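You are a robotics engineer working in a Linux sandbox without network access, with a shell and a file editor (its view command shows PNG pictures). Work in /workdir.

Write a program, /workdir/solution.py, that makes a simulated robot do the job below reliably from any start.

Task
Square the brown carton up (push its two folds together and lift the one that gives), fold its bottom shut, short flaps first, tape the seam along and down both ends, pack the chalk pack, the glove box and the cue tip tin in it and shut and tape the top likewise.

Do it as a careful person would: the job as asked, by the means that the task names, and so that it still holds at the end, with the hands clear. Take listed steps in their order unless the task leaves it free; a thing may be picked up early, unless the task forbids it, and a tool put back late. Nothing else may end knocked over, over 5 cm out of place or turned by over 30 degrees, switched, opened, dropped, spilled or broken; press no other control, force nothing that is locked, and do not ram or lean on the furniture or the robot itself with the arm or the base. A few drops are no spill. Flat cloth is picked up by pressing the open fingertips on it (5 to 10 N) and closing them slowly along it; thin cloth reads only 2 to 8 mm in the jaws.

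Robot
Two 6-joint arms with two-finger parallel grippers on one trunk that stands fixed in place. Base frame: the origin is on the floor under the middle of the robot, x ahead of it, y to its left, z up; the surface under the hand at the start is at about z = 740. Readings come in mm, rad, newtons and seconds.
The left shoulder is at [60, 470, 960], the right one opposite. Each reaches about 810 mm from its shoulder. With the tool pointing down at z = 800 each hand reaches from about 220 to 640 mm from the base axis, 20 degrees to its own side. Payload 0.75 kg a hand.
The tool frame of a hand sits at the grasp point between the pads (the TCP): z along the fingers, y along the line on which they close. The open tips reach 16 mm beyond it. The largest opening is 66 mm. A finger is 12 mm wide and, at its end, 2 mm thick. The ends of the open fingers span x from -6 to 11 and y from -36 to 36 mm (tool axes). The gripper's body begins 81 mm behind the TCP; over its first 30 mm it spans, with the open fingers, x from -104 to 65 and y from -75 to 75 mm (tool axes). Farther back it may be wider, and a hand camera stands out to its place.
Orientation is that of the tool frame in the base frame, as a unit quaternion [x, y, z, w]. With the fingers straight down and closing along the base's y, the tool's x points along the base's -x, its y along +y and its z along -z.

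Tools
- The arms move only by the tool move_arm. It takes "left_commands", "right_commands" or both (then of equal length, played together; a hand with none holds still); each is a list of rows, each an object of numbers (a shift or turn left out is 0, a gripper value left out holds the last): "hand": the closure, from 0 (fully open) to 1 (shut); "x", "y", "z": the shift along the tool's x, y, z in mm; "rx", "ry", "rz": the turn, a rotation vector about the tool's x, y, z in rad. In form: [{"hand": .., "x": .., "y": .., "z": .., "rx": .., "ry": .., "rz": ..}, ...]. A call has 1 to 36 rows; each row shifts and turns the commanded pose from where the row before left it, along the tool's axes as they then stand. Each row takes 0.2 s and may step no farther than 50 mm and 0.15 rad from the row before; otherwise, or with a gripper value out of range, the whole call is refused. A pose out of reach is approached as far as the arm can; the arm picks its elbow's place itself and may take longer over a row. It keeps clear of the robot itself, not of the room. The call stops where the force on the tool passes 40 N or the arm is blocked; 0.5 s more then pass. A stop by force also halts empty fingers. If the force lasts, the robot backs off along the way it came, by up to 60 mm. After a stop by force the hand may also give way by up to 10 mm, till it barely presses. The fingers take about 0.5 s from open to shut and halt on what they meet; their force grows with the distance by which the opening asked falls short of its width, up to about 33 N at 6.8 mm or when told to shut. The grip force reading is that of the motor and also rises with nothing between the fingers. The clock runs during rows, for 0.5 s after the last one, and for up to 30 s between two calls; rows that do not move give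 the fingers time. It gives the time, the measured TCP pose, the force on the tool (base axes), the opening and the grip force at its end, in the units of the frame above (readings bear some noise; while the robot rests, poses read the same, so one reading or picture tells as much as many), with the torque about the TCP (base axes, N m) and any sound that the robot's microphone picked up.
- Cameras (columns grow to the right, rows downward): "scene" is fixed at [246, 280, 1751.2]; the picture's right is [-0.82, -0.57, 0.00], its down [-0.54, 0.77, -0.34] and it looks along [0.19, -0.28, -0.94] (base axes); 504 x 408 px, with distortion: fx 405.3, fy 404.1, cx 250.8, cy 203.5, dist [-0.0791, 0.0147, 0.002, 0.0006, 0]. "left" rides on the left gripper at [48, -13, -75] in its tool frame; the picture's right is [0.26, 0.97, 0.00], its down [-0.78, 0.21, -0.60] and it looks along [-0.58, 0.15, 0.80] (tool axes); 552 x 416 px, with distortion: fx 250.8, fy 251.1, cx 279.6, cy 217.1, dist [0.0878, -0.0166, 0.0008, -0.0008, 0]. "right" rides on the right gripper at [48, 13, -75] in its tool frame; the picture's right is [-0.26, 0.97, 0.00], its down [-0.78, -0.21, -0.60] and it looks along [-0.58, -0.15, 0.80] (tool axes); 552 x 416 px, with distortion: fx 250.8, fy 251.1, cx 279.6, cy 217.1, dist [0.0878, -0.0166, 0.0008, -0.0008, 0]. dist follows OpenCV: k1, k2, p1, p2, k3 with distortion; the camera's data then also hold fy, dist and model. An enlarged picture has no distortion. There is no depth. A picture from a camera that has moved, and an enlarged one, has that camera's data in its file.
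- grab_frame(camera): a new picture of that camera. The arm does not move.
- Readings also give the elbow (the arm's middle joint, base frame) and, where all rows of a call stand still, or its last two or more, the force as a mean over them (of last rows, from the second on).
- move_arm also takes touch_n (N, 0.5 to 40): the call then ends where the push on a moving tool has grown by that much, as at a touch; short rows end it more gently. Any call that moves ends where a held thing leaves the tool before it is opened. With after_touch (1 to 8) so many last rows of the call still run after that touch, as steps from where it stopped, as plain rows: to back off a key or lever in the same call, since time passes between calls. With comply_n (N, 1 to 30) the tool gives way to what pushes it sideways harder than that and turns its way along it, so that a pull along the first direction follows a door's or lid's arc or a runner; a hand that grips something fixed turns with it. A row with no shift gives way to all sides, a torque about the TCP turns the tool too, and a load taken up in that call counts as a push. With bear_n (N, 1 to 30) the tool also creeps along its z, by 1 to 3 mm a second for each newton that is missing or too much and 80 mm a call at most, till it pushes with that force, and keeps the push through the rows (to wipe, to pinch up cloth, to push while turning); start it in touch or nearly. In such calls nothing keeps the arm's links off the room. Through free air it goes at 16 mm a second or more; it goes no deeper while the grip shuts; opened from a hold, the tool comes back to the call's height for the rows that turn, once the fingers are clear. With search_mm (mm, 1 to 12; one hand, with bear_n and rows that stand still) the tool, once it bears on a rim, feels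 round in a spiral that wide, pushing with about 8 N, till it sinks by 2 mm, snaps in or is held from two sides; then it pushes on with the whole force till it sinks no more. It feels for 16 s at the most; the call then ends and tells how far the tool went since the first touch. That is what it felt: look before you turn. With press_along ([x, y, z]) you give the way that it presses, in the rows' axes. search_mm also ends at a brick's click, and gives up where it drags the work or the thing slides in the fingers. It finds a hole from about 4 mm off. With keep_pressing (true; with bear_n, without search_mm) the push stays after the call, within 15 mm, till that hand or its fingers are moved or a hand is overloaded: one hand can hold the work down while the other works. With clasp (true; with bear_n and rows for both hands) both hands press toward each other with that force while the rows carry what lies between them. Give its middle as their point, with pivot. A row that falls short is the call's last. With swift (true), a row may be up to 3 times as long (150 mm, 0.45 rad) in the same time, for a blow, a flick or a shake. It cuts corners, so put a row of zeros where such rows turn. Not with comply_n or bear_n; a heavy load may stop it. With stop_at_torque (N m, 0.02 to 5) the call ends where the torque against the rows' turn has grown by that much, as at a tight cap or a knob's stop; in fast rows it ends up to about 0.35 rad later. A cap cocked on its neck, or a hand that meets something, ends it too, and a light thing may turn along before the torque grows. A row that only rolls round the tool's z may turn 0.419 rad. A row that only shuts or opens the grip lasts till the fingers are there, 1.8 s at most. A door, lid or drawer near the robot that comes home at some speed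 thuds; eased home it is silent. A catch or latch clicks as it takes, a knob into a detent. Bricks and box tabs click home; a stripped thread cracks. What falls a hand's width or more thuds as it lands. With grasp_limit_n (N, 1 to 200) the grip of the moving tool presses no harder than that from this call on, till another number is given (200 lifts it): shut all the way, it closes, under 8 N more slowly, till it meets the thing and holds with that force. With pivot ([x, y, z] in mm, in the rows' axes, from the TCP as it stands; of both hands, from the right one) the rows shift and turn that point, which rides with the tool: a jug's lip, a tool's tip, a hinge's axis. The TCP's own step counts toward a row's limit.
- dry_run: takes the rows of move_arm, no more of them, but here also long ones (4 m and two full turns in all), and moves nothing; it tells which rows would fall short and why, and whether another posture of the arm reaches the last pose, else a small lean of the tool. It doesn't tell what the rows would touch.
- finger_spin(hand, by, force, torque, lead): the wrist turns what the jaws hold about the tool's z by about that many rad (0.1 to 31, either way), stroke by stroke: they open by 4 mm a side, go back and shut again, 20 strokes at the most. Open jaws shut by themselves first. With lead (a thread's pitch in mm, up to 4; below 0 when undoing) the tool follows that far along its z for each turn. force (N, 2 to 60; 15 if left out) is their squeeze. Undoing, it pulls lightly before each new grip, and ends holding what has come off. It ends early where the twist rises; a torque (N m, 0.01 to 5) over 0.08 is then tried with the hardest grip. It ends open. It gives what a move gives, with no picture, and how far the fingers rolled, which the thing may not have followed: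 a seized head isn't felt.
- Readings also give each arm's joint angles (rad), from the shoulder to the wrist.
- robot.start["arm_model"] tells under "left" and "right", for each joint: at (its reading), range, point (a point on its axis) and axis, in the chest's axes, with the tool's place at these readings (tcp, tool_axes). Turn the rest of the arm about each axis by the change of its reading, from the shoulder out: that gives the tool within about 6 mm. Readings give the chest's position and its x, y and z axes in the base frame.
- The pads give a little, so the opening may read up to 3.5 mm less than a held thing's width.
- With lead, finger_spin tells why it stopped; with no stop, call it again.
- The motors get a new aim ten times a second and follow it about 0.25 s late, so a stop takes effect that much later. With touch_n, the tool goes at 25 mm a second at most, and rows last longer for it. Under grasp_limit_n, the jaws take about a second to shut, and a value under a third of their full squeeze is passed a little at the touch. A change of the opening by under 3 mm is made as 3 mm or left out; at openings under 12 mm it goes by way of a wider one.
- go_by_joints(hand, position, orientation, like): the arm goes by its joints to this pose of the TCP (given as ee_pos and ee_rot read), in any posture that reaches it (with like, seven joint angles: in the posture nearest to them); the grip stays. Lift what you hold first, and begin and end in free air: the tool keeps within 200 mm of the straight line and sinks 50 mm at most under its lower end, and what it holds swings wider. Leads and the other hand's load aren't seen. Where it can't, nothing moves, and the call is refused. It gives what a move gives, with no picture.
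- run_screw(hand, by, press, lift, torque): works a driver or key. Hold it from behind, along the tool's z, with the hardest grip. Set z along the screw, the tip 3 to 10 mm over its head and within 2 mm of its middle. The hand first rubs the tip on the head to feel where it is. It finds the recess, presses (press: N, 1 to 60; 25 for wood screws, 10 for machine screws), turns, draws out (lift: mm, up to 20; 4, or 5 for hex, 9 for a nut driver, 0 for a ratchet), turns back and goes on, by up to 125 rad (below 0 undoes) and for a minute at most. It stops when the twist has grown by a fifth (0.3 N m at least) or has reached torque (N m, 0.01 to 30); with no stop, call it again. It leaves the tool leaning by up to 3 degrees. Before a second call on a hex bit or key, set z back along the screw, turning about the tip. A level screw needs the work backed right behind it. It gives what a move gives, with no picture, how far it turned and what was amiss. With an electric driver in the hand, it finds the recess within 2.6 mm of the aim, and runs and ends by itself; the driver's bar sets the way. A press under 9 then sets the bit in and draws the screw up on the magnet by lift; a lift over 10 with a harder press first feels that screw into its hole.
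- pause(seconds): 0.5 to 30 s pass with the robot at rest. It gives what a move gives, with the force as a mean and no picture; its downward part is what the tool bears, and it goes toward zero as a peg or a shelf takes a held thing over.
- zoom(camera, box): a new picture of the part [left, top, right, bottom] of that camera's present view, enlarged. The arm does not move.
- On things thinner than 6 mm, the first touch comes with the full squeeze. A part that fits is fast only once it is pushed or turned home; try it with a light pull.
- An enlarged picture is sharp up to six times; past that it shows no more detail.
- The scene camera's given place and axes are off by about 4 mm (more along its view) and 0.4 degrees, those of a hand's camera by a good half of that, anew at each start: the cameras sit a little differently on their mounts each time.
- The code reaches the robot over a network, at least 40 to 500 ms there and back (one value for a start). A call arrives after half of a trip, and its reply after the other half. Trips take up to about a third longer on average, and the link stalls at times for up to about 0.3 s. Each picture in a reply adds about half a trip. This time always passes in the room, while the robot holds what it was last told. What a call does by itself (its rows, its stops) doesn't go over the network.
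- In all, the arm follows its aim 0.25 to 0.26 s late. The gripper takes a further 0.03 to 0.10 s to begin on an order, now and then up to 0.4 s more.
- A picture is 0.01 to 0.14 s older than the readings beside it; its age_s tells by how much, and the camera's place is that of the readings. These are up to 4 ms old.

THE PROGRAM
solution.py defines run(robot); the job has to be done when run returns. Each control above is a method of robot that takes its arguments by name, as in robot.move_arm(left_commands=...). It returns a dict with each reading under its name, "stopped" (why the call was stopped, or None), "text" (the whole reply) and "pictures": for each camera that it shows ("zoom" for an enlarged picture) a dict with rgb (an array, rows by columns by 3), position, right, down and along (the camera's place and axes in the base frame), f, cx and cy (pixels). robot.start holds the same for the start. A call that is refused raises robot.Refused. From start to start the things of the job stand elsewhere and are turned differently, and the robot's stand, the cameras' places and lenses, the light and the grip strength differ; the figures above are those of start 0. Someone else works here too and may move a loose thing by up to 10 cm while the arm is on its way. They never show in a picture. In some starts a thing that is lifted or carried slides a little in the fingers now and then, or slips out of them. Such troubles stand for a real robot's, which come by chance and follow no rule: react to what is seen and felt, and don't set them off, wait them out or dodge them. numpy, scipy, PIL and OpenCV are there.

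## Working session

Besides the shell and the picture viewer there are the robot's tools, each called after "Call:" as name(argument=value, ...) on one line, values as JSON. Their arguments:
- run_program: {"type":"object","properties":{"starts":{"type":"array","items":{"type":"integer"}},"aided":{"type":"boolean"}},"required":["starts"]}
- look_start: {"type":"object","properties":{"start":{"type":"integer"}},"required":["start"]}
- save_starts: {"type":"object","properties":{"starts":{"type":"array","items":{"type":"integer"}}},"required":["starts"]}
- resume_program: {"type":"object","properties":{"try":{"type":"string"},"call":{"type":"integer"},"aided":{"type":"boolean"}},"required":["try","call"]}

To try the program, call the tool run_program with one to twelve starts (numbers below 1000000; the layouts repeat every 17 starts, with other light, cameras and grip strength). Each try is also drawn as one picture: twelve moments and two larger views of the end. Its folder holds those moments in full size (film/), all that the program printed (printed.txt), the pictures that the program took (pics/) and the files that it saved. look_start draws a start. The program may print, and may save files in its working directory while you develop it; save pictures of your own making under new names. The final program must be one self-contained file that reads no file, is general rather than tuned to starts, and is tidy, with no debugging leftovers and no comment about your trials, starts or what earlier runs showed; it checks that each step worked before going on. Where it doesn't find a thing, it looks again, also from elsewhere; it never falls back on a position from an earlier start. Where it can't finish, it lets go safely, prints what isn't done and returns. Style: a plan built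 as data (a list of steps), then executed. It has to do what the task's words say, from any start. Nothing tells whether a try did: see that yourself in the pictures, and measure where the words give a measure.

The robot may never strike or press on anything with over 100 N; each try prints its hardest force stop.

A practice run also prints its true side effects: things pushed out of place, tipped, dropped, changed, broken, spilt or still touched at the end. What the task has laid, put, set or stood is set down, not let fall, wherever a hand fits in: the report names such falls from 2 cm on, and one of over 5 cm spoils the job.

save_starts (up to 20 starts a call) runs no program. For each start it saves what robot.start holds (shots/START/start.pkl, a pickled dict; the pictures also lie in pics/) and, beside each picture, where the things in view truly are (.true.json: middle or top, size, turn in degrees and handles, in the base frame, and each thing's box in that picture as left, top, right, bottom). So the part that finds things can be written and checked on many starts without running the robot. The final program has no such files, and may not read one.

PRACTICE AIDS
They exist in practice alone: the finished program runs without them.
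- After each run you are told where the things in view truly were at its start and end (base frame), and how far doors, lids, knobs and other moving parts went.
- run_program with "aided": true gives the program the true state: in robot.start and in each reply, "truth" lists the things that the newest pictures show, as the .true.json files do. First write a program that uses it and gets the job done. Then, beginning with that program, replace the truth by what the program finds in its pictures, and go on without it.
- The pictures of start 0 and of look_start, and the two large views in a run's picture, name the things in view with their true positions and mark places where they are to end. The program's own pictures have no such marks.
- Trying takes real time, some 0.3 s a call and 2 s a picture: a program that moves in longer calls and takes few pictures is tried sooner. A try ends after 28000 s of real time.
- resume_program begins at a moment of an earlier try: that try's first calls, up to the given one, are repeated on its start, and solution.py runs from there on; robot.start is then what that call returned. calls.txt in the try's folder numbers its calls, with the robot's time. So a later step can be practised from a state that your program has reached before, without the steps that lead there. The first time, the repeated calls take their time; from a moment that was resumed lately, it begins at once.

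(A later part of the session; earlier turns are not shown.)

View /tmp/m0.png

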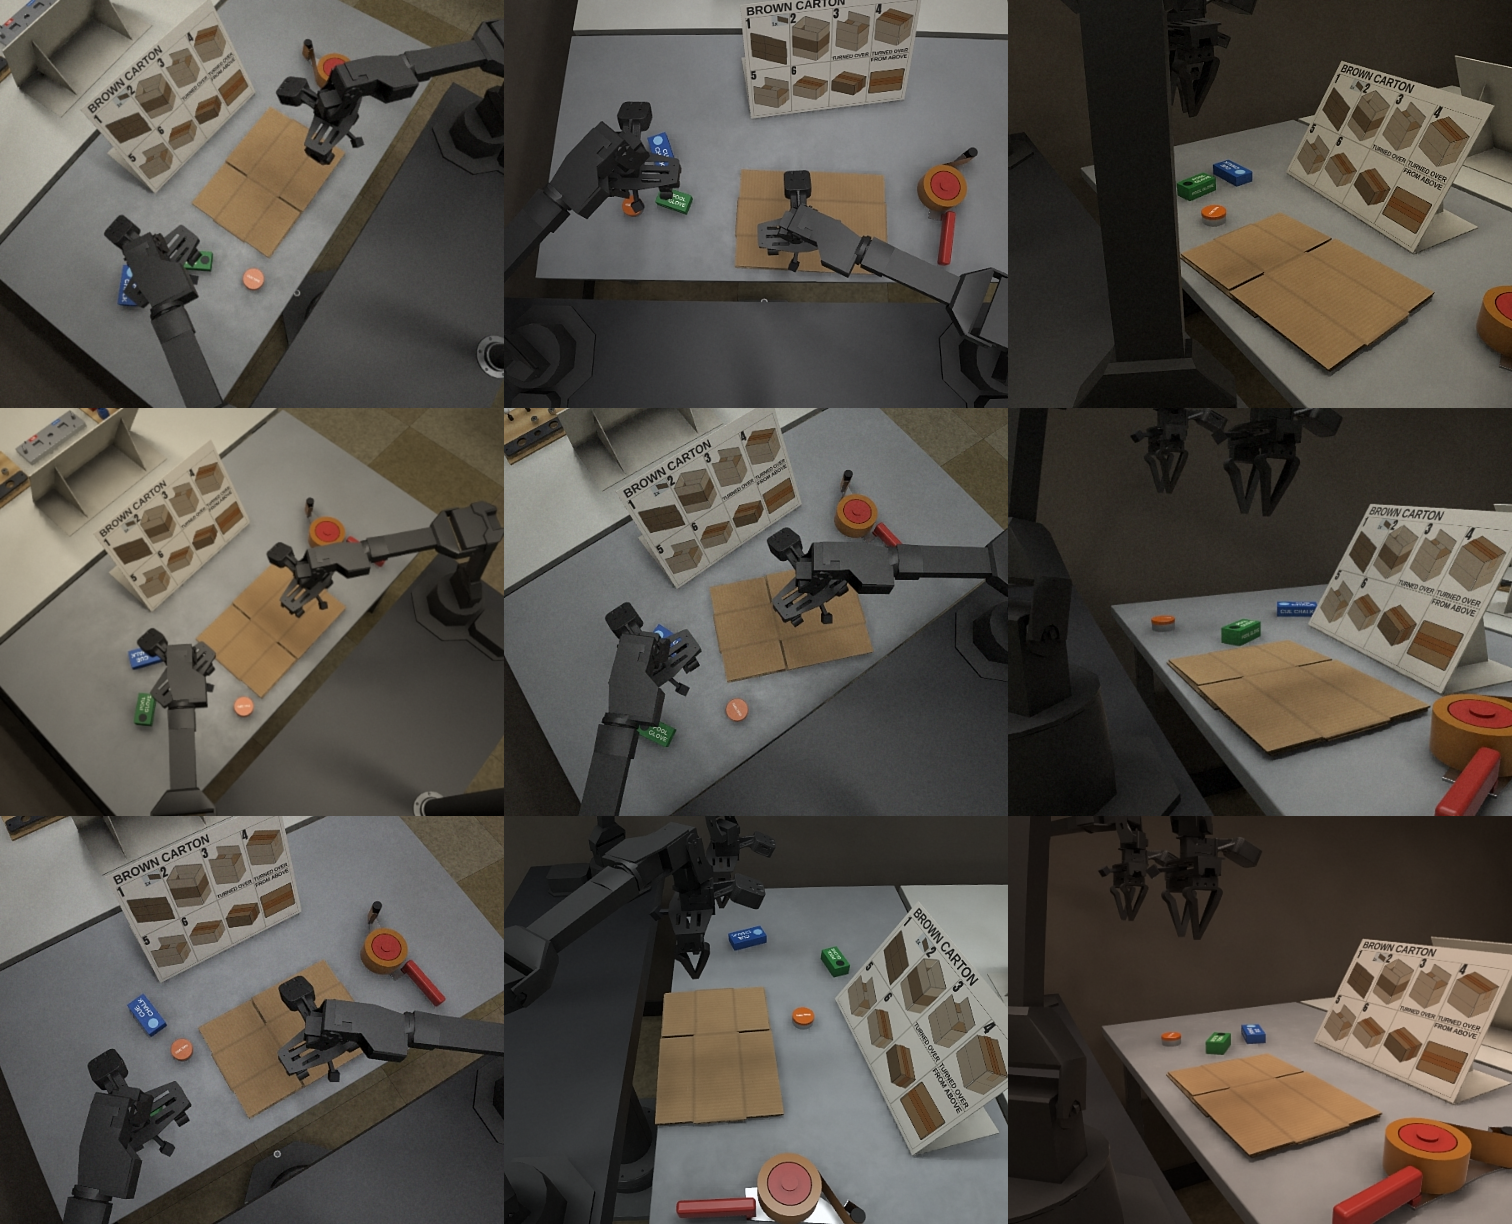

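View /tmp/m1.png

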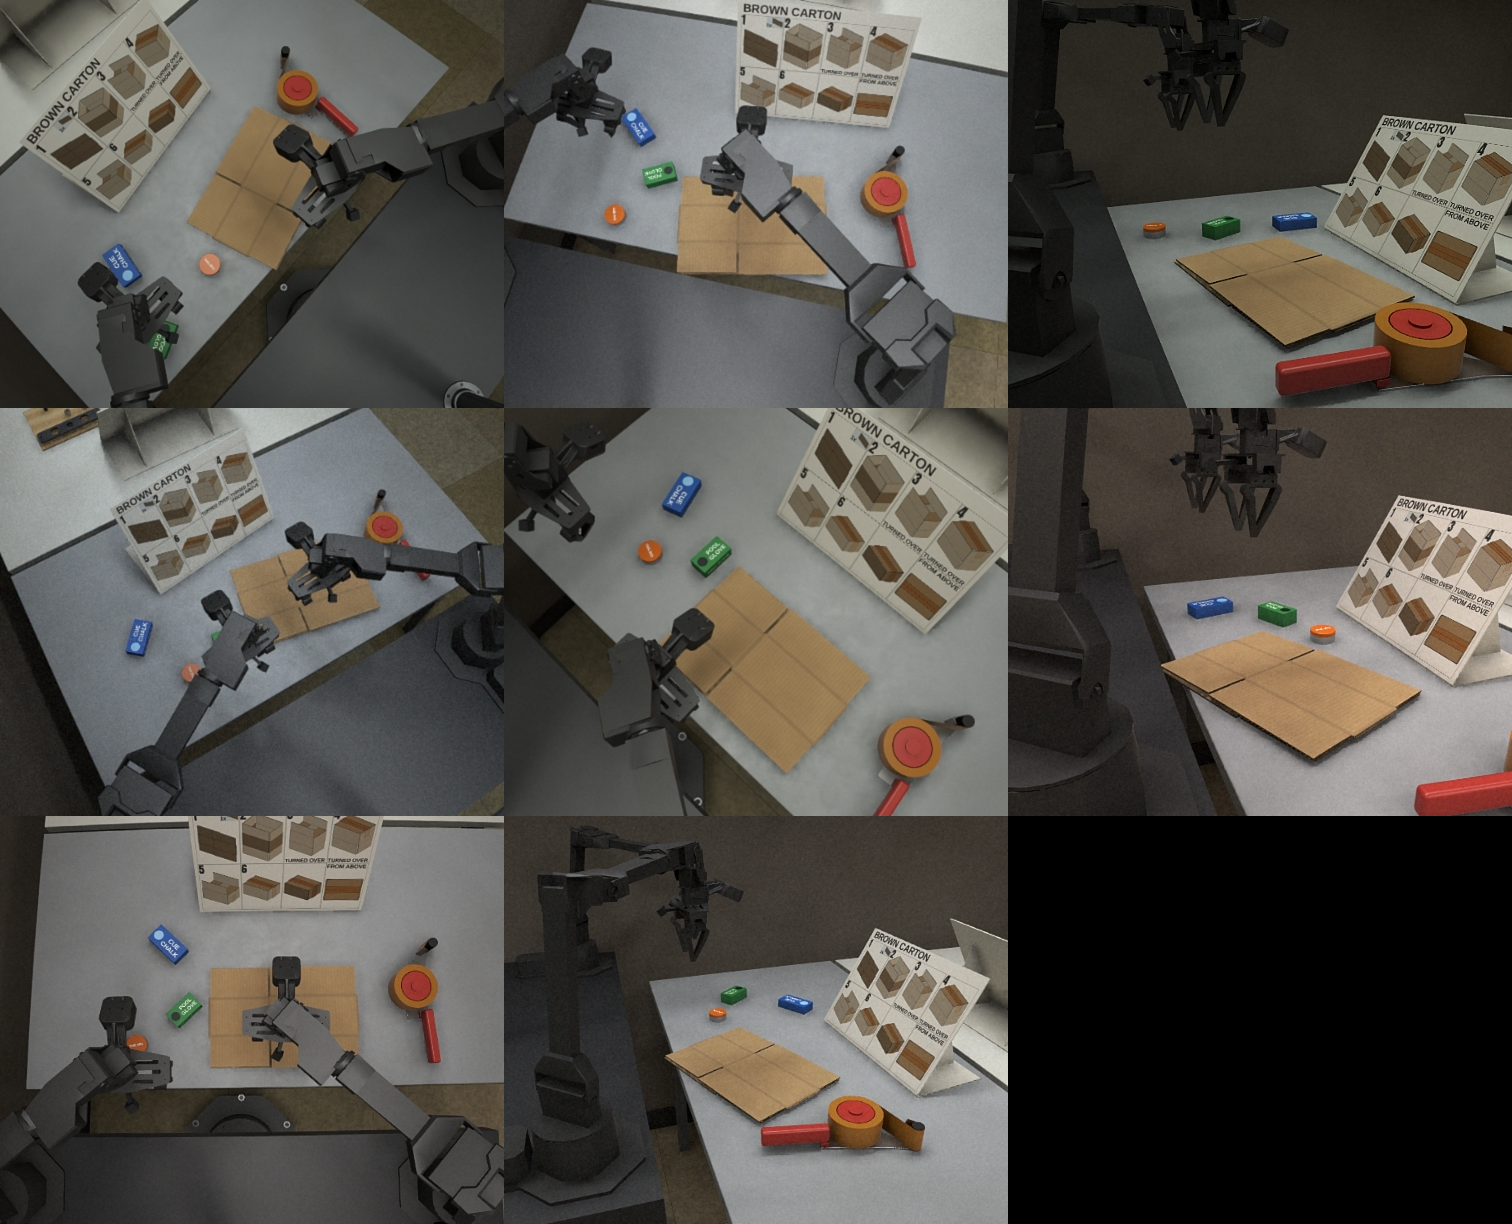

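```bash
cd /workdir; cat > solution.py <<'EOF'
import numpy as np, cv2
def proj(p,P):
    d=np.array(P,float)-p['position']
    x=d@p['right']/(d@p['along']); y=d@p['down']/(d@p['along'])
    return p['cx']+p['f']*x, p['cy']+p['f']*y
def run(robot):
    print([a for a in dir(robot) if not a.startswith('_')])
    p=robot.start['pictures']['scene']
    print(robot.start.get('truth'))
    for box in ([290,110,504,290],[300,120,400,200],[380,130,490,220],[290,180,390,260],[370,200,480,290],[250,270,430,360],[340,270,440,350],[250,280,350,350],[150,200,350,320]):
        r=robot.zoom(camera='scene',box=box)
        print(r['text'][:300], r['pictures']['zoom']['rgb'].shape)
EOF
```

```text
(no output)
```

Call:
run_program(starts=[16], aided=true)

```text
start 16: the program ran to its end; ended at 1 s after 9 calls; force stops 0; side effects: none; picture: runs/002_start16/film.png
truly, at the start (base frame, mm): brown carton middle [413.0, -84.0, 742.0], turned -66.0 degrees; chalk pack middle [685.0, 148.0, 753.0], turned 124.0 degrees; brown carton inside top [372.0, -102.0, 818.0], turned -66.0 degrees; glove box middle [522.0, 268.0, 756.0], turned -144.0 degrees; cue tip tin middle [439.0, 147.0, 752.0], turned 125.0 degrees; brown carton left bottom flap middle [321.0, -86.0, 748.0], turned to 0.0 degrees (shut 90.0, open 0.0); brown carton front bottom flap middle [331.0, -120.0, 742.0], turned to 0.0 degrees (shut 90.0, open 0.0); brown carton back bottom flap middle [391.0, -257.0, 751.0], turned to 0.0 degrees (shut 90.0, open 0.0); brown carton left wall middle [399.0, -52.0, 748.0], turned to 2.0 degrees (shut 90.0, open 0.0); brown carton left top flap middle [476.0, -18.0, 748.0], turned to 0.0 degrees (shut 90.0, open 0.0); brown carton back wall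 middle [473.0, -221.0, 751.0], turned to 178.0 degrees (shut 90.0, open 0.0); brown carton right bottom flap middle [409.0, -288.0, 744.0], turned to -0.0 degrees (shut 90.0, open 0.0); brown carton right wall middle [487.0, -254.0, 744.0], turned to 2.0 degrees (shut 90.0, open 0.0); brown carton front top flap middle [494.0, -48.0, 742.0], turned to 0.0 degrees (shut 90.0, open 0.0); brown carton back top flap middle [554.0, -186.0, 751.0], turned to 0.0 degrees (shut 90.0, open 0.0); brown carton right top flap middle [564.0, -220.0, 744.0], turned to -0.0 degrees (shut 90.0, open 0.0)
truly, at the end (base frame, mm): brown carton middle [413.0, -84.0, 742.0], turned -66.0 degrees; chalk pack middle [685.0, 148.0, 753.0], turned 124.0 degrees; brown carton inside top [372.0, -102.0, 818.0], turned -66.0 degrees; glove box middle [522.0, 268.0, 756.0], turned -144.0 degrees; cue tip tin middle [439.0, 147.0, 752.0], turned 125.0 degrees; brown carton left bottom flap middle [321.0, -86.0, 748.0], turned to 0.0 degrees (shut 90.0, open 0.0); brown carton front bottom flap middle [331.0, -120.0, 742.0], turned to 0.0 degrees (shut 90.0, open 0.0); brown carton back bottom flap middle [391.0, -257.0, 751.0], turned to 0.0 degrees (shut 90.0, open 0.0); brown carton left wall middle [399.0, -52.0, 748.0], turned to 2.0 degrees (shut 90.0, open 0.0); brown carton left top flap middle [476.0, -18.0, 748.0], turned to 0.0 degrees (shut 90.0, open 0.0); brown carton back wall middle [473.0, -221.0, 751.0], turned to 178.0 degrees (shut 90.0, open 0.0); brown carton right bottom flap middle [409.0, -288.0, 744.0], turned to -0.0 degrees (shut 90.0, open 0.0); brown carton right wall middle [487.0, -254.0, 744.0], turned to 2.0 degrees (shut 90.0, open 0.0); brown carton front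 top flap middle [494.0, -48.0, 742.0], turned to 0.0 degrees (shut 90.0, open 0.0); brown carton back top flap middle [554.0, -186.0, 751.0], turned to 0.0 degrees (shut 90.0, open 0.0); brown carton right top flap middle [564.0, -220.0, 744.0], turned to -0.0 degrees (shut 90.0, open 0.0)
truly, parts that move: brown carton left bottom flap turns from 90 (shut) to 0 (open) degrees: 0 at the start, 0 to 0 on the way, 0 at the end; brown carton front bottom flap turns from 90 (shut) to 0 (open) degrees: 0 at the start, 0 to 0 on the way, 0 at the end; brown carton back bottom flap turns from 90 (shut) to 0 (open) degrees: 0 at the start, 0 to 0 on the way, 0 at the end; brown carton left wall turns from 90 (shut) to 0 (open) degrees: 2 at the start, 2 to 2 on the way, 2 at the end; brown carton left top flap turns from 90 (shut) to 0 (open) degrees: 0 at the start, 0 to 0 on the way, 0 at the end; brown carton back wall turns from 90 (shut) to 0 (open) degrees: 178 at the start, 178 to 178 on the way, 178 at the end; brown carton right bottom flap turns from 90 (shut) to 0 (open) degrees: -0 at the start, -0 to -0 on the way, -0 at the end; brown carton right wall turns from 90 (shut) to 0 (open) degrees: 2 at the start, 2 to 2 on the way, 2 at the end
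shut_open': [90.0, 0.0]}, {'name': 'brown carton back bottom flap', 'centre': [391.0, -257.0, 751.0], 'handles': [[378.0, -302.0, 751.0]], 'moves': 'turns', 'axis': [0.4, -0.92, 0.0], 'pivot': [426.0, -242.0, 751.0], 'now': 0.0, 'shut_open': [90.0, 0.0]}, {'name': 'brown carton left wall', 'centre': [399.0, -52.0, 748.0], 'moves': 'turns', 'axis': [-0.92, -0.4, 0.0], 'pivot': [429.0, -121.0, 749.0], 'now': 2.0, 'shut_open': [90.0, 0.0]}, {'name': 'brown carton left top flap', 'centre': [476.0, -18.0, 748.0], 'handles': [[504.0, -6.0, 748.0]], 'moves': 'turns', 'axis': [-0.4, 0.92, -0.03], 'pivot': [441.0, -33.0, 748.0], 'now': 0.0, 'shut_open': [90.0, 0.0]}, {'name': 'brown carton back wall', 'centre': [473.0, -221.0, 751.0], 'moves': 'turns', 'axis': [-0.92, -0.4, 0.0], 'pivot': [517.0, -322.0, 749.0], 'now': 178.0, 'shut_open': [90.0, 0.0]}, {'name': 'brown carton right bottom flap', 'centre': [409.0, -288.0, 744.0], 'handles': [[372.0, -277.0, 744.0]], 'moves': 'turns', 'axis': [-0.4, 0.92, -0.03], 'pivot': [444.0, -272.0, 744.0], 'now': -0.0, 'shut_open': [90.0, 0.0]}, {'name': 'brown carton right wall', 'centre': [487.0, -254.0, 744.0], 'moves': 'turns', 'axis': [-0.92, -0.4, 0.0], 'pivot': [457.0, -185.0, 743.0], 'now': 2.0, 'shut_open': [90.0, 0.0]}, {'name': 'brown carton front top flap', 'centre': [494.0, -48.0, 742.0], 'handles': [[521.0, -37.0, 742.0]], 'moves': 'turns', 'axis': [0.4, -0.92, 0.0], 'pivot': [459.0, -64.0, 742.0], 'now': 0.0, 'shut_open': [90.0, 0.0]}, {'name': 'brown carton back top flap', 'centre': [554.0, -186.0, 751.0], 'handles': [[581.0, -174.0, 751.0]], 'moves': 'turns', 'axis': [-0.4, 0.92, 0.0], 'pivot': [519.0, -201.0, 751.0], 'now': 0.0, 'shut_open': [90.0, 0.0]}, {'name': 'brown carton right top flap', 'centre': [564.0, -220.0, 744.0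], 'handles': [[592.0, -208.0, 744.0]], 'moves': 'turns', 'axis': [0.4, -0.92, 0.03], 'pivot': [529.0, -235.0, 744.0], 'now': -0.0, 'shut_open': [90.0, 0.0]}]
2.21 times; it has an f, cx and cy of its own (408, 504, 3)
4.97 times; it has an f, cx and cy of its own (408, 504, 3)
4.42 times; it has an f, cx and cy of its own (408, 504, 3)
5.00 times; it has an f, cx and cy of its own (408, 504, 3)
4.44 times; it has an f, cx and cy of its own (408, 504, 3)
2.76 times; it has an f, cx and cy of its own (408, 504, 3)
4.90 times; it has an f, cx and cy of its own (408, 504, 3)
5.00 times; it has an f, cx and cy of its own (408, 504, 3)
2.50 times; it has an f, cx and cy of its own (408, 504, 3)
```

```bash
cd /workdir; ls -R runs/002_start16 | head -60; cat runs/002_start16/calls.txt; head -c 600 runs/002_start16/printed.txt; cat > /tmp/mos.py <<'EOF'
import sys,cv2,numpy as np
out=sys.argv[1]; n=int(sys.argv[2]); fs=sys.argv[3:]
ims=[cv2.imread(f) for f in fs]
h=max(i.shape[0] for i in ims); w=max(i.shape[1] for i in ims)
pad=[]
for f,i in zip(fs,ims):
    c=np.zeros((h,w,3),np.uint8); c[:i.shape[0],:i.shape[1]]=i
    cv2.putText(c,f.split('/')[-1][:-4],(3,14),0,0.5,(0,255,255),1); pad.append(c)
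while len(pad)%n: pad.append(np.zeros((h,w,3),np.uint8))
cv2.imwrite(out,np.vstack([np.hstack(pad[i:i+n]) for i in range(0,len(pad),n)]))
EOF
mkdir -p tools; cp /tmp/mos.py tools/; python3 tools/mos.py /tmp/a.png 3 runs/002_start16/pics/*zoom*.png
```

```text
runs/002_start16:
calls.txt
film
film.png
pics
printed.txt
solution.py

runs/002_start16/film:
00_0s.png
01_0s.png
02_0s.png
03_0s.png
04_0s.png
05_0s.png
06_1s.png
07_1s.png
08_1s.png
09_1s.png
10_1s.png
11_1s.png

runs/002_start16/pics:
000_left.json
000_left.png
000_right.json
000_right.png
000_scene.json
000_scene.png
001_zoom.json
001_zoom.png
002_zoom.json
002_zoom.png
003_zoom.json
003_zoom.png
004_zoom.json
004_zoom.png
005_zoom.json
005_zoom.png
006_zoom.json
006_zoom.png
007_zoom.json
007_zoom.png
008_zoom.json
008_zoom.png
009_zoom.json
009_zoom.png
1 0.1 s zoom
2 0.2 s zoom
3 0.3 s zoom
4 0.4 s zoom
5 0.5 s zoom
6 0.6 s zoom
7 0.7 s zoom
8 0.8 s zoom
9 0.9 s zoom
['Refused', 'start']
[{'name': 'brown carton', 'centre': [413.0, -84.0, 742.0], 'size': [220.0, 101.0, 4.0], 'yaw': -66.0, 'tilt': 0, 'foot_top_z': [740.0, 743.0]}, {'name': 'chalk pack', 'centre': [685.0, 148.0, 753.0], 'size': [96.0, 49.0, 26.0], 'yaw': 124.0, 'tilt': 0, 'foot_top_z': [740.0, 766.0]}, {'name': 'brown carton inside', 'top': [372.0, -102.0, 818.0], 'size': [208.0, 138.0], 'yaw': -66.0}, {'name': 'glove box', 'centre': [522.0, 268.0, 756.0], 'size': [80.0, 44.0, 32.0], 'yaw': -144.0, 'tilt': 0, 'foot_top_z': [740.0, 772.0]}, {'name': 'cue tip tin', 'centre': [439.0, 147.0, 752.
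```

View /tmp/a.png

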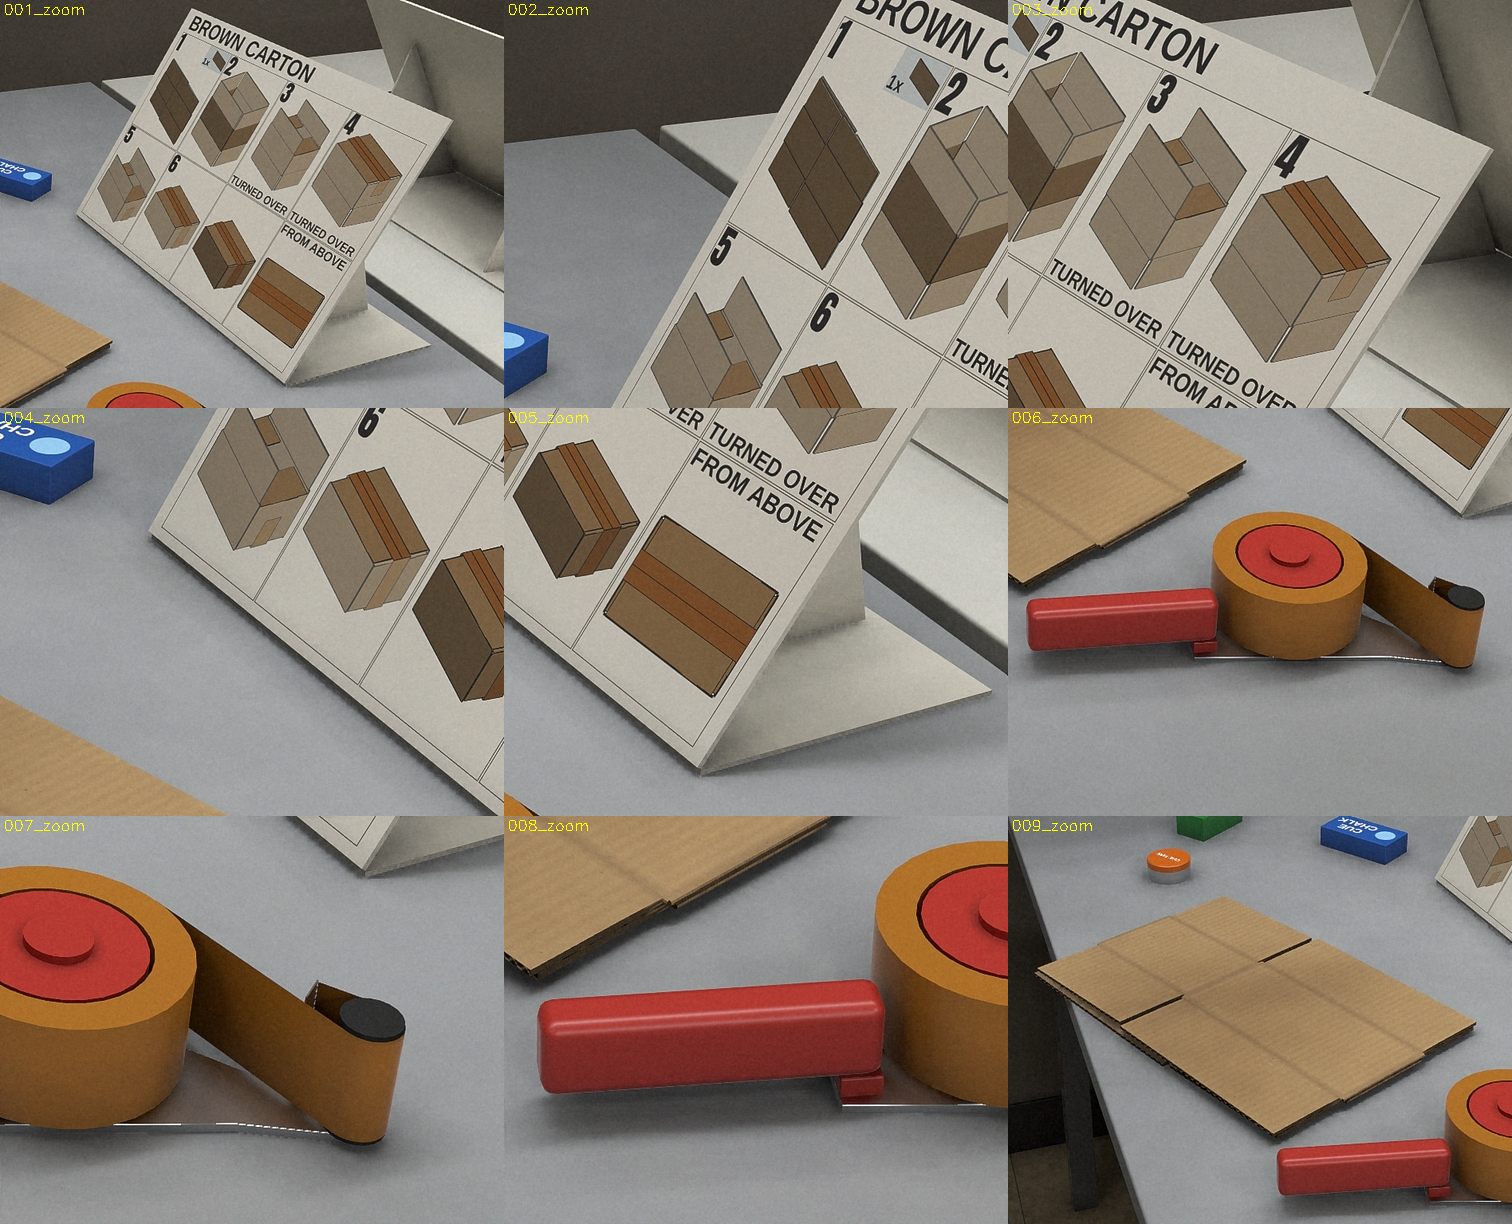

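```bash
cd /workdir; mkdir -p dev; cat > dev/lib0.py <<'EOF'
import numpy as np, cv2, time
from scipy.spatial.transform import Rotation as Rot
np.set_printoptions(precision=1, suppress=True, linewidth=200)
def unit(v):
    v=np.array(v,float); return v/np.linalg.norm(v)
def frame(z,y):
    z=unit(z); y=np.array(y,float); y=unit(y-z*(y@z)); return np.column_stack([np.cross(y,z),y,z])
def rot(ax,deg): return Rot.from_rotvec(unit(ax)*np.radians(deg)).as_matrix()
DOWN=frame([0,0,-1],[0,1,0])
class Bot:
    def __init__(s,robot):
        s.r=robot; s.last=robot.start; s.truth={}; s.cmd={}
        s.take(robot.start)
        for h in ('left','right'): s.cmd[h]=s.pose(h)
    def take(s,r):
        if 'left_ee_pos' in r: s.last=r
        for t in r.get('truth') or []: s.truth[t['name']]=t
        return r
    def pose(s,h):
        return np.array(s.last[h+'_ee_pos'],float),Rot.from_quat(s.last[h+'_ee_rot']).as_matrix()
    def show(s,tag,hs=('left','right')):
        for h in hs:
            p,R=s.pose(h); cp,cR=s.cmd[h]
            print(f"{tag} t={s.last['clock']:.1f} {h[0]} p{p} err{p-cp} rerr{np.degrees(Rot.from_matrix(R@cR.T).as_rotvec())} F{np.array(s.last[h+'_ft_force'])} op{s.last[h+'_opening']} gf{s.last[h+'_grasp_force']} stop={s.last['stopped']}")
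    def play(s,paths,hand=None,**kw):
        n=max(len(v) for v in paths.values())
        for i0 in range(0,n,36):
            args={}
            for h,pth in paths.items():
                rows=[]; p,R=s.cmd[h]
                for i in range(i0,min(n,i0+36)):
                    w=pth[min(i,len(pth)-1)]
                    d=R.T@(w[0]-p); rv=Rot.from_matrix(R.T@w[1]).as_rotvec()
                    row=dict(zip(('x','y','z','rx','ry','rz'),map(float,[*d,*rv])))
                    if len(w)>2 and w[2] is not None: row['hand']=w[2]
                    elif hand and h in hand: row['hand']=hand[h]
                    rows.append(row); p,R=np.array(w[0],float),w[1]
                args[h+'_commands']=rows; s.cmd[h]=(p,R)
            r=s.take(s.r.move_arm(**args,**kw))
            if r['stopped']:
                print('STOP',r['stopped'])
                for h in paths: s.cmd[h]=s.pose(h)
                break
        return r
    def line(s,a,b,n):
        rv=Rot.from_matrix(a[1].T@b[1]).as_rotvec()
        return [(a[0]+(np.array(b[0])-a[0])*k/n,a[1]@Rot.from_rotvec(rv*k/n).as_matrix()) for k in range(1,n+1)]
    def go(s,step=35,hand=None,**kw):
        t={h:kw.pop(h) for h in ('left','right') if h in kw}
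        t={h:(np.array(v[0],float) if v[0] is not None else s.cmd[h][0],v[1] if v[1] is not None else s.cmd[h][1]) for h,v in t.items()}
        n=1
        for h,(p,R) in t.items():
            n=max(n,int(np.ceil(np.linalg.norm(p-s.cmd[h][0])/step)),int(np.ceil(Rot.from_matrix(s.cmd[h][1].T@R).magnitude()/0.14)))
        return s.play({h:s.line(s.cmd[h],v,n) for h,v in t.items()},hand=hand,**kw)
    def grip(s,h,v,n=3,**kw):
        return s.play({h:[s.cmd[h]]*n},hand={h:v},**kw)
    def pic(s,c):
        return s.take(s.r.grab_frame(camera=c))['pictures'][c]
    def zoom(s,c,box):
        return s.take(s.r.zoom(camera=c,box=[int(v) for v in box]))['pictures']['zoom']
    def zoom_at(s,P,half):
        p=s.r.start['pictures']['scene'] if not hasattr(s,'sc') else s.sc
        u,v=proj(p,P); w=half*p['f']/((np.array(P)-p['position'])@p['along'])
        return s.zoom('scene',[max(0,u-w),max(0,v-w*.81),min(504,u+w),min(408,v+w*.81)])
def proj(p,P):
    d=np.array(P,float)-p['position']
    x=d@p['right']/(d@p['along']); y=d@p['down']/(d@p['along'])
    return p['cx']+p['f']*x, p['cy']+p['f']*y
EOF
cat > dev/e1.py <<'EOF'
def run(robot):
    b=Bot(robot)
    t0=time.time()
    r=b.go(right=([330,-300,1000],DOWN))
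    print(r['text']); print(r.keys(), r['pictures'].keys(), time.time()-t0)
    b.show('a')
    for i in range(3):
        b.go(right=(None,None)); b.show('still',['right'])
    b.pic('scene')
    g=b.truth.get('red tape gun'); print(g)
    c=np.array(g['centre'])
    b.go(right=([c[0]-80,c[1]+150,1020],DOWN)); b.show('b',['right'])
    b.zoom_at(c,190)
    b.zoom_at(c+[110,0,0],80)
    for dp,R in (([60,0,130],DOWN),([130,0,100],rot([0,1,0],30)@DOWN),([110,90,70],rot([0,0,1],-90)@DOWN),([110,-60,70],rot([0,0,1],90)@DOWN)):
        b.go(right=(c+dp,R)); b.show('c',['right']); print(b.last['right_joint angles'])
        b.pic('right'); b.zoom('right',[140,60,420,270])
    print(time.time()-t0)
EOF
cat > tools/mk.sh <<'EOF'
#!/bin/bash
cd /workdir; cat "$@" > solution.py
EOF
chmod +x tools/mk.sh; tools/mk.sh dev/lib0.py dev/e1.py
```

```text
(no output)
```

Call:
run_program(starts=[15], aided=true)

```text
start 15: the program ran to its end; ended at 21 s after 20 calls; force stops 0; side effects: none; picture: runs/003_start15/film.png
truly, at the start (base frame, mm): brown carton middle [455.0, -55.0, 742.0], turned -90.0 degrees; chalk pack middle [643.0, 159.0, 753.0], turned -134.0 degrees; brown carton inside top [410.0, -55.0, 818.0], turned -90.0 degrees; glove box middle [472.0, 116.0, 756.0], turned -47.0 degrees; cue tip tin middle [387.0, 232.0, 752.0], turned -81.0 degrees; brown carton front bottom flap middle [366.0, -55.0, 742.0], turned to 0.0 degrees (shut 90.0, open 0.0); brown carton back bottom flap middle [366.0, -205.0, 751.0], turned to 0.0 degrees (shut 90.0, open 0.0); brown carton left bottom flap middle [370.0, -20.0, 748.0], turned to 0.0 degrees (shut 90.0, open 0.0); brown carton back wall middle [455.0, -205.0, 751.0], turned to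 178.0 degrees (shut 90.0, open 0.0); brown carton left wall middle [455.0, -20.0, 748.0], turned to 2.0 degrees (shut 90.0, open 0.0); brown carton front top flap middle [544.0, -55.0, 742.0], turned to 0.0 degrees (shut 90.0, open 0.0); brown carton left top flap middle [540.0, -20.0, 748.0], turned to 0.0 degrees (shut 90.0, open 0.0); brown carton back top flap middle [544.0, -205.0, 751.0], turned to 0.0 degrees (shut 90.0, open 0.0); red tape gun middle [484.0, -463.0, 769.0], turned 5.0 degrees; leaflet middle [829.0, -130.0, 873.0], turned -90.0 degrees
truly, at the end (base frame, mm): brown carton middle [455.0, -55.0, 742.0], turned -90.0 degrees; chalk pack middle [643.0, 159.0, 753.0], turned -134.0 degrees; brown carton inside top [410.0, -55.0, 818.0], turned -90.0 degrees; glove box middle [472.0, 116.0, 756.0], turned -47.0 degrees; cue tip tin middle [387.0, 232.0, 752.0], turned -81.0 degrees; red tape gun middle [484.0, -463.0, 769.0], turned 5.0 degrees; brown carton right top flap middle [540.0, -240.0, 744.0], turned to -0.0 degrees (shut 90.0, open 0.0); brown carton right wall middle [455.0, -240.0, 744.0], turned to 2.0 degrees (shut 90.0, open 0.0); brown carton back top flap middle [544.0, -205.0, 751.0], turned to 0.0 degrees (shut 90.0, open 0.0); brown carton left bottom flap middle [370.0, -20.0, 748.0], turned to 0.0 degrees (shut 90.0, open 0.0); brown carton back wall middle [455.0, -205.0, 751.0], turned to 178.0 degrees (shut 90.0, open 0.0); brown carton left wall middle [455.0, -20.0, 748.0], turned to 2.0 degrees (shut 90.0, open 0.0); brown carton front bottom flap middle [366.0, -55.0, 742.0], turned to 0.0 degrees (shut 90.0, open 0.0); brown carton back bottom flap middle [366.0, -205.0, 751.0], turned to 0.0 degrees (shut 90.0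, open 0.0); brown carton left top flap middle [540.0, -20.0, 748.0], turned to 0.0 degrees (shut 90.0, open 0.0); brown carton front top flap middle [544.0, -55.0, 742.0], turned to 0.0 degrees (shut 90.0, open 0.0)
truly, parts that move: brown carton front bottom flap turns from 90 (shut) to 0 (open) degrees: 0 at the start, 0 to 0 on the way, 0 at the end; brown carton back bottom flap turns from 90 (shut) to 0 (open) degrees: 0 at the start, 0 to 0 on the way, 0 at the end; brown carton left bottom flap turns from 90 (shut) to 0 (open) degrees: 0 at the start, 0 to 0 on the way, 0 at the end; brown carton back wall turns from 90 (shut) to 0 (open) degrees: 178 at the start, 178 to 178 on the way, 178 at the end; brown carton left wall turns from 90 (shut) to 0 (open) degrees: 2 at the start, 2 to 2 on the way, 2 at the end; brown carton front top flap turns from 90 (shut) to 0 (open) degrees: 0 at the start, 0 to 0 on the way, 0 at the end; brown carton left top flap turns from 90 (shut) to 0 (open) degrees: 0 at the start, 0 to 0 on the way, 0 at the end; brown carton back top flap turns from 90 (shut) to 0 (open) degrees: 0 at the start, 0 to 0 on the way, 0 at the end
bow: [132.9, 381.0, 1242.9]
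right_ee_pos: [332.0, -294.5, 999.1]
right_ee_rot: [0.003, 1.0, 0.003, -0.001]
right_ft_force: [3.5, 3.1, 1.4]
right_ft_torque: [0.01, -0.05, -0.09]
right_opening: 66.0
right_grasp_force: 0.0
right_joint angles: [0.571, -0.094, 0.0, 1.885, 0.005, 1.349, 0.574]
right_elbow: [86.0, -453.0, 1264.1]
right joints allow a turn about the tool's z of: [2.443, -3.491]
chest position: [0.1, 0.1, 960.1]
chest axes: [[1.0, 0.0, 0.0], [0.0, 1.0, 0.0], [0.0, 0.0, 1.0]]
dict_keys(['stopped', 'text', 'clock', 'left_ee_pos', 'left_ee_rot', 'left_ft_force', 'left_ft_torque', 'left_opening', 'left_grasp_force', 'left_joint angles', 'left_elbow', 'right_ee_pos', 'right_ee_rot', 'right_ft_force', 'right_ft_torque', 'right_opening', 'right_grasp_force', 'right_joint angles', 'right_elbow', "right joints allow a turn about the tool's z of", 'chest position', 'chest axes', 'truth', 'pictures']) dict_keys([]) 1.4207453727722168
a t=1.9 l p[ 320.4  151.6 1036.6] err[ 0.4 -0.2  0. ] rerr[0. 0. 0.] F[ 0.8 -1.6  1.1] op66.0 gf0.1 stop=None
a t=1.9 r p[ 332.  -294.5  999.1] err[ 2.   5.5 -0.9] rerr[ 0.3  0.1 -0.3] F[3.5 3.1 1.4] op66.0 gf0.0 stop=None
still t=2.8 r p[ 331.  -295.   998.7] err[ 1.   5.  -1.3] rerr[ 0.2  0.1 -0.2] F[3.6 2.8 1. ] op66.0 gf0.0 stop=None
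still t=3.7 r p[ 330.9 -295.   998.7] err[ 0.9  5.  -1.3] rerr[ 0.2  0.1 -0.2] F[3.  3.3 1.3] op66.0 gf0.1 stop=None
still t=4.6 r p[ 330.8 -295.1  998.6] err[ 0.8  4.9 -1.4] rerr[ 0.2  0.2 -0.2] F[3.6 3.4 0.6] op66.0 gf0.0 stop=None
{'name': 'red tape gun', 'centre': [484.0, -463.0, 769.0], 'size': [307.0, 125.0, 58.0], 'yaw': 5.0, 'tilt': 0, 'foot_top_z': [740.0, 798.0], 'handles': [[392.0, -488.0, 769.0]]}
b t=6.2 r p[ 398.9 -312.8 1020.4] err[-5.1  0.2  0.4] rerr[ 0.3  0.1 -0.2] F[-4.5 -1.1 -1.5] op66.0 gf0.2 stop=None
c t=9.0 r p[ 538.2 -459.3  897.2] err[-5.8  3.7 -1.8] rerr[ 0.7  0.6 -0.3] F[-5.9  0.5  0. ] op66.0 gf0.1 stop=None
[0.017, 0.503, 0.0, 1.4, 0.014, 1.251, 0.017]
c t=11.0 r p[ 589.  -456.7  876.3] err[-25.    6.3   7.3] rerr[  1.  -10.5   0.3] F[-4.5  1.2 -0.4] op66.0 gf0.1 stop=None
[0.017, 1.155, 0.0, 0.291, 0.021, 2.039, 0.016]
c t=14.8 r p[ 573.2 -371.9  837.9] err[-20.8   1.1  -1.1] rerr[ 0.9 -9.5  0.3] F[ 7.8  1.5 -2.3] op66.0 gf0.1 stop=None
[0.195, 0.616, 0.0, 1.422, -0.019, 0.937, 1.77]
c t=20.7 r p[ 570.9 -516.3  838.5] err[-23.1   6.7  -0.5] rerr[ 1.3 -9.7 -0.2] F[-4.   1.1  0.2] op66.0 gf0.1 stop=None
[-0.106, 0.585, 0.0, 1.48, 0.051, 0.909, -1.7]
21.22747778892517
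```

```bash
cd /workdir; ls runs/003_start15/pics | tr '\n' ' '; python3 tools/mos.py /tmp/a.png 3 $(ls runs/003_start15/pics/*.png | tail -n +4); head -c 900 runs/003_start15/printed.txt
```

```text
000_left.json 000_left.png 000_right.json 000_right.png 000_scene.json 000_scene.png 005_scene.json 005_scene.png 007_zoom.json 007_zoom.png 008_zoom.json 008_zoom.png 010_right.json 010_right.png 011_zoom.json 011_zoom.png 014_right.json 014_right.png 015_zoom.json 015_zoom.png 017_right.json 017_right.png 018_zoom.json 018_zoom.png 021_right.json 021_right.png 022_zoom.json 022_zoom.png clock: 1.9
left_ee_pos: [320.4, 151.6, 1036.6]
left_ee_rot: [0.0, 1.0, 0.008, -0.006]
left_ft_force: [0.8, -1.6, 1.1]
left_ft_torque: [0.04, 0.07, 0.01]
left_opening: 66.0
left_grasp_force: 0.1
left_joint angles: [0.885, 0.19, 0.0, 1.403, 0.0, 1.567, 0.885]
left_elbow: [132.9, 381.0, 1242.9]
right_ee_pos: [332.0, -294.5, 999.1]
right_ee_rot: [0.003, 1.0, 0.003, -0.001]
right_ft_force: [3.5, 3.1, 1.4]
right_ft_torque: [0.01, -0.05, -0.09]
right_opening: 66.0
right_grasp_force: 0.0
right_joint angles: [0.571, -0.094, 0.0, 1.885, 0.005, 1.349, 0.574]
right_elbow: [86.0, -453.0, 1264.1]
right joints allow a turn about the tool's z of: [2.443, -3.491]
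chest position: [0.1, 0.1, 960.1]
chest axes: [[1.0, 0.0, 0.0], [0.0, 1.0, 0.0], [0.0, 0.0, 1.0]]
dict_keys(['stopped', 'text', 'clock', 'left_ee_pos', 'left_ee_rot', 'left_ft_force', 'left_ft_torque', 'left_opening', 'left_grasp_force', 'left_j
```

View /tmp/a.png

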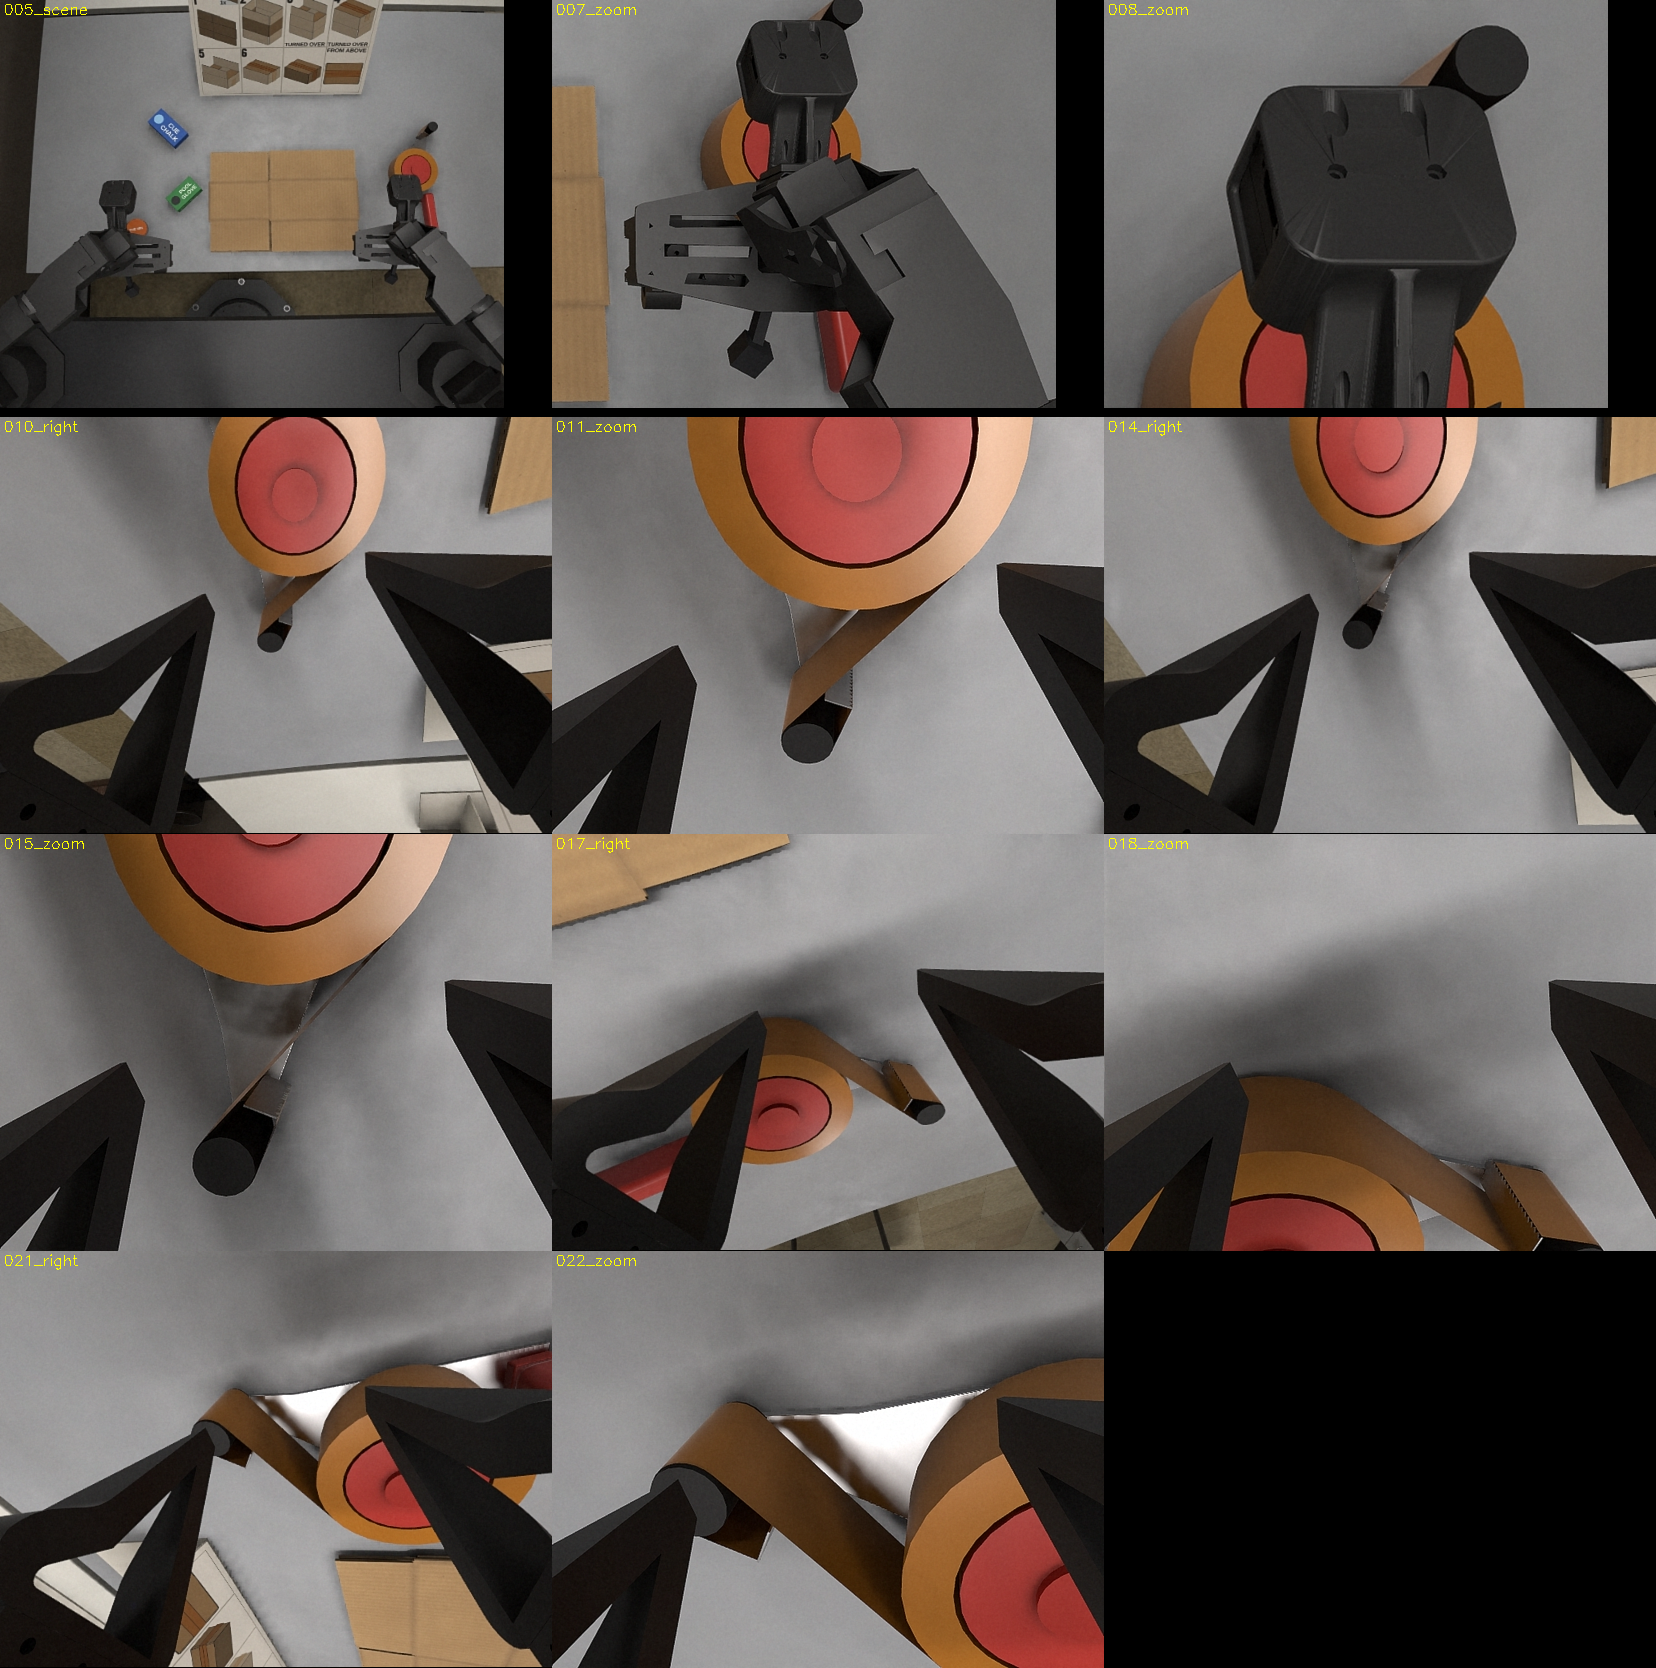

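```bash
cd /workdir; cat >> dev/lib0.py <<'EOF'
def carton(b,tag='',pic=True):
    if pic: b.pic('scene')
    T=b.truth; s=tag
    c=T.get('brown carton')
    if c: s+=f" C{c['centre']} yaw{c['yaw']} tilt{c['tilt']}"
    for n,t in T.items():
        if 'now' in t:
            w=n.split()[2:]; s+=f" {''.join(x[0] if x!='bottom' else 'B' for x in w[:-1])}{'W' if w[-1]=='wall' else ''}={t['now']:.0f}"
    print(s)
def cframe(b):
    t=b.truth['brown carton inside']; a=np.radians(t['yaw']+90)
    ex=np.array([np.cos(a),np.sin(a),0]); ey=np.array([-np.sin(a),np.cos(a),0])
    o=np.array(t['top'])+44.5*ex; o[2]=740
    return o,ex,ey
EOF
cat > dev/e2.py <<'EOF'
def run(robot):
    b=Bot(robot); carton(b)
    o,ex,ey=cframe(b); Z=np.array([0,0,1.])
    P=lambda x,y,z:o+ex*x+ey*y+Z*z
    RL=frame(-Z,ex); RR=frame(-Z,-ex)
    b.go(left=(P(0,135,120),RL),right=(P(0,-290,120),RR),hand={'left':0.5,'right':0.5}); b.show('a')
    b.go(left=(P(0,135,40),RL),right=(P(0,-290,40),RR)); b.show('a')
    for h in ('left','right'):
        p=b.cmd[h][0]
        b.go(**{h:(p-[0,0,40],None)},step=4,touch_n=5); b.show('touch',[h])
        b.go(**{h:(b.pose(h)[0]+[0,0,2],None)}); b.show('up',[h])
    b.pic('left'); b.pic('right')
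    zl=b.cmd['left'][0][2]-740; zr=b.cmd['right'][0][2]-740
    b.go(left=(P(0,113,zl),None),right=(P(0,-266,zr),None),step=5); b.show('b'); carton(b)
    for th in (0,5,10,15,20,30,40,50,60,70,80,90):
        a=np.radians(th)
        b.go(right=(P(0,-110-150*np.cos(a)+4,zr+150*np.sin(a)),None),step=8); b.show(f'th{th}'); carton(b)
EOF
tools/mk.sh dev/lib0.py dev/e2.py
```

```text
(no output)
```

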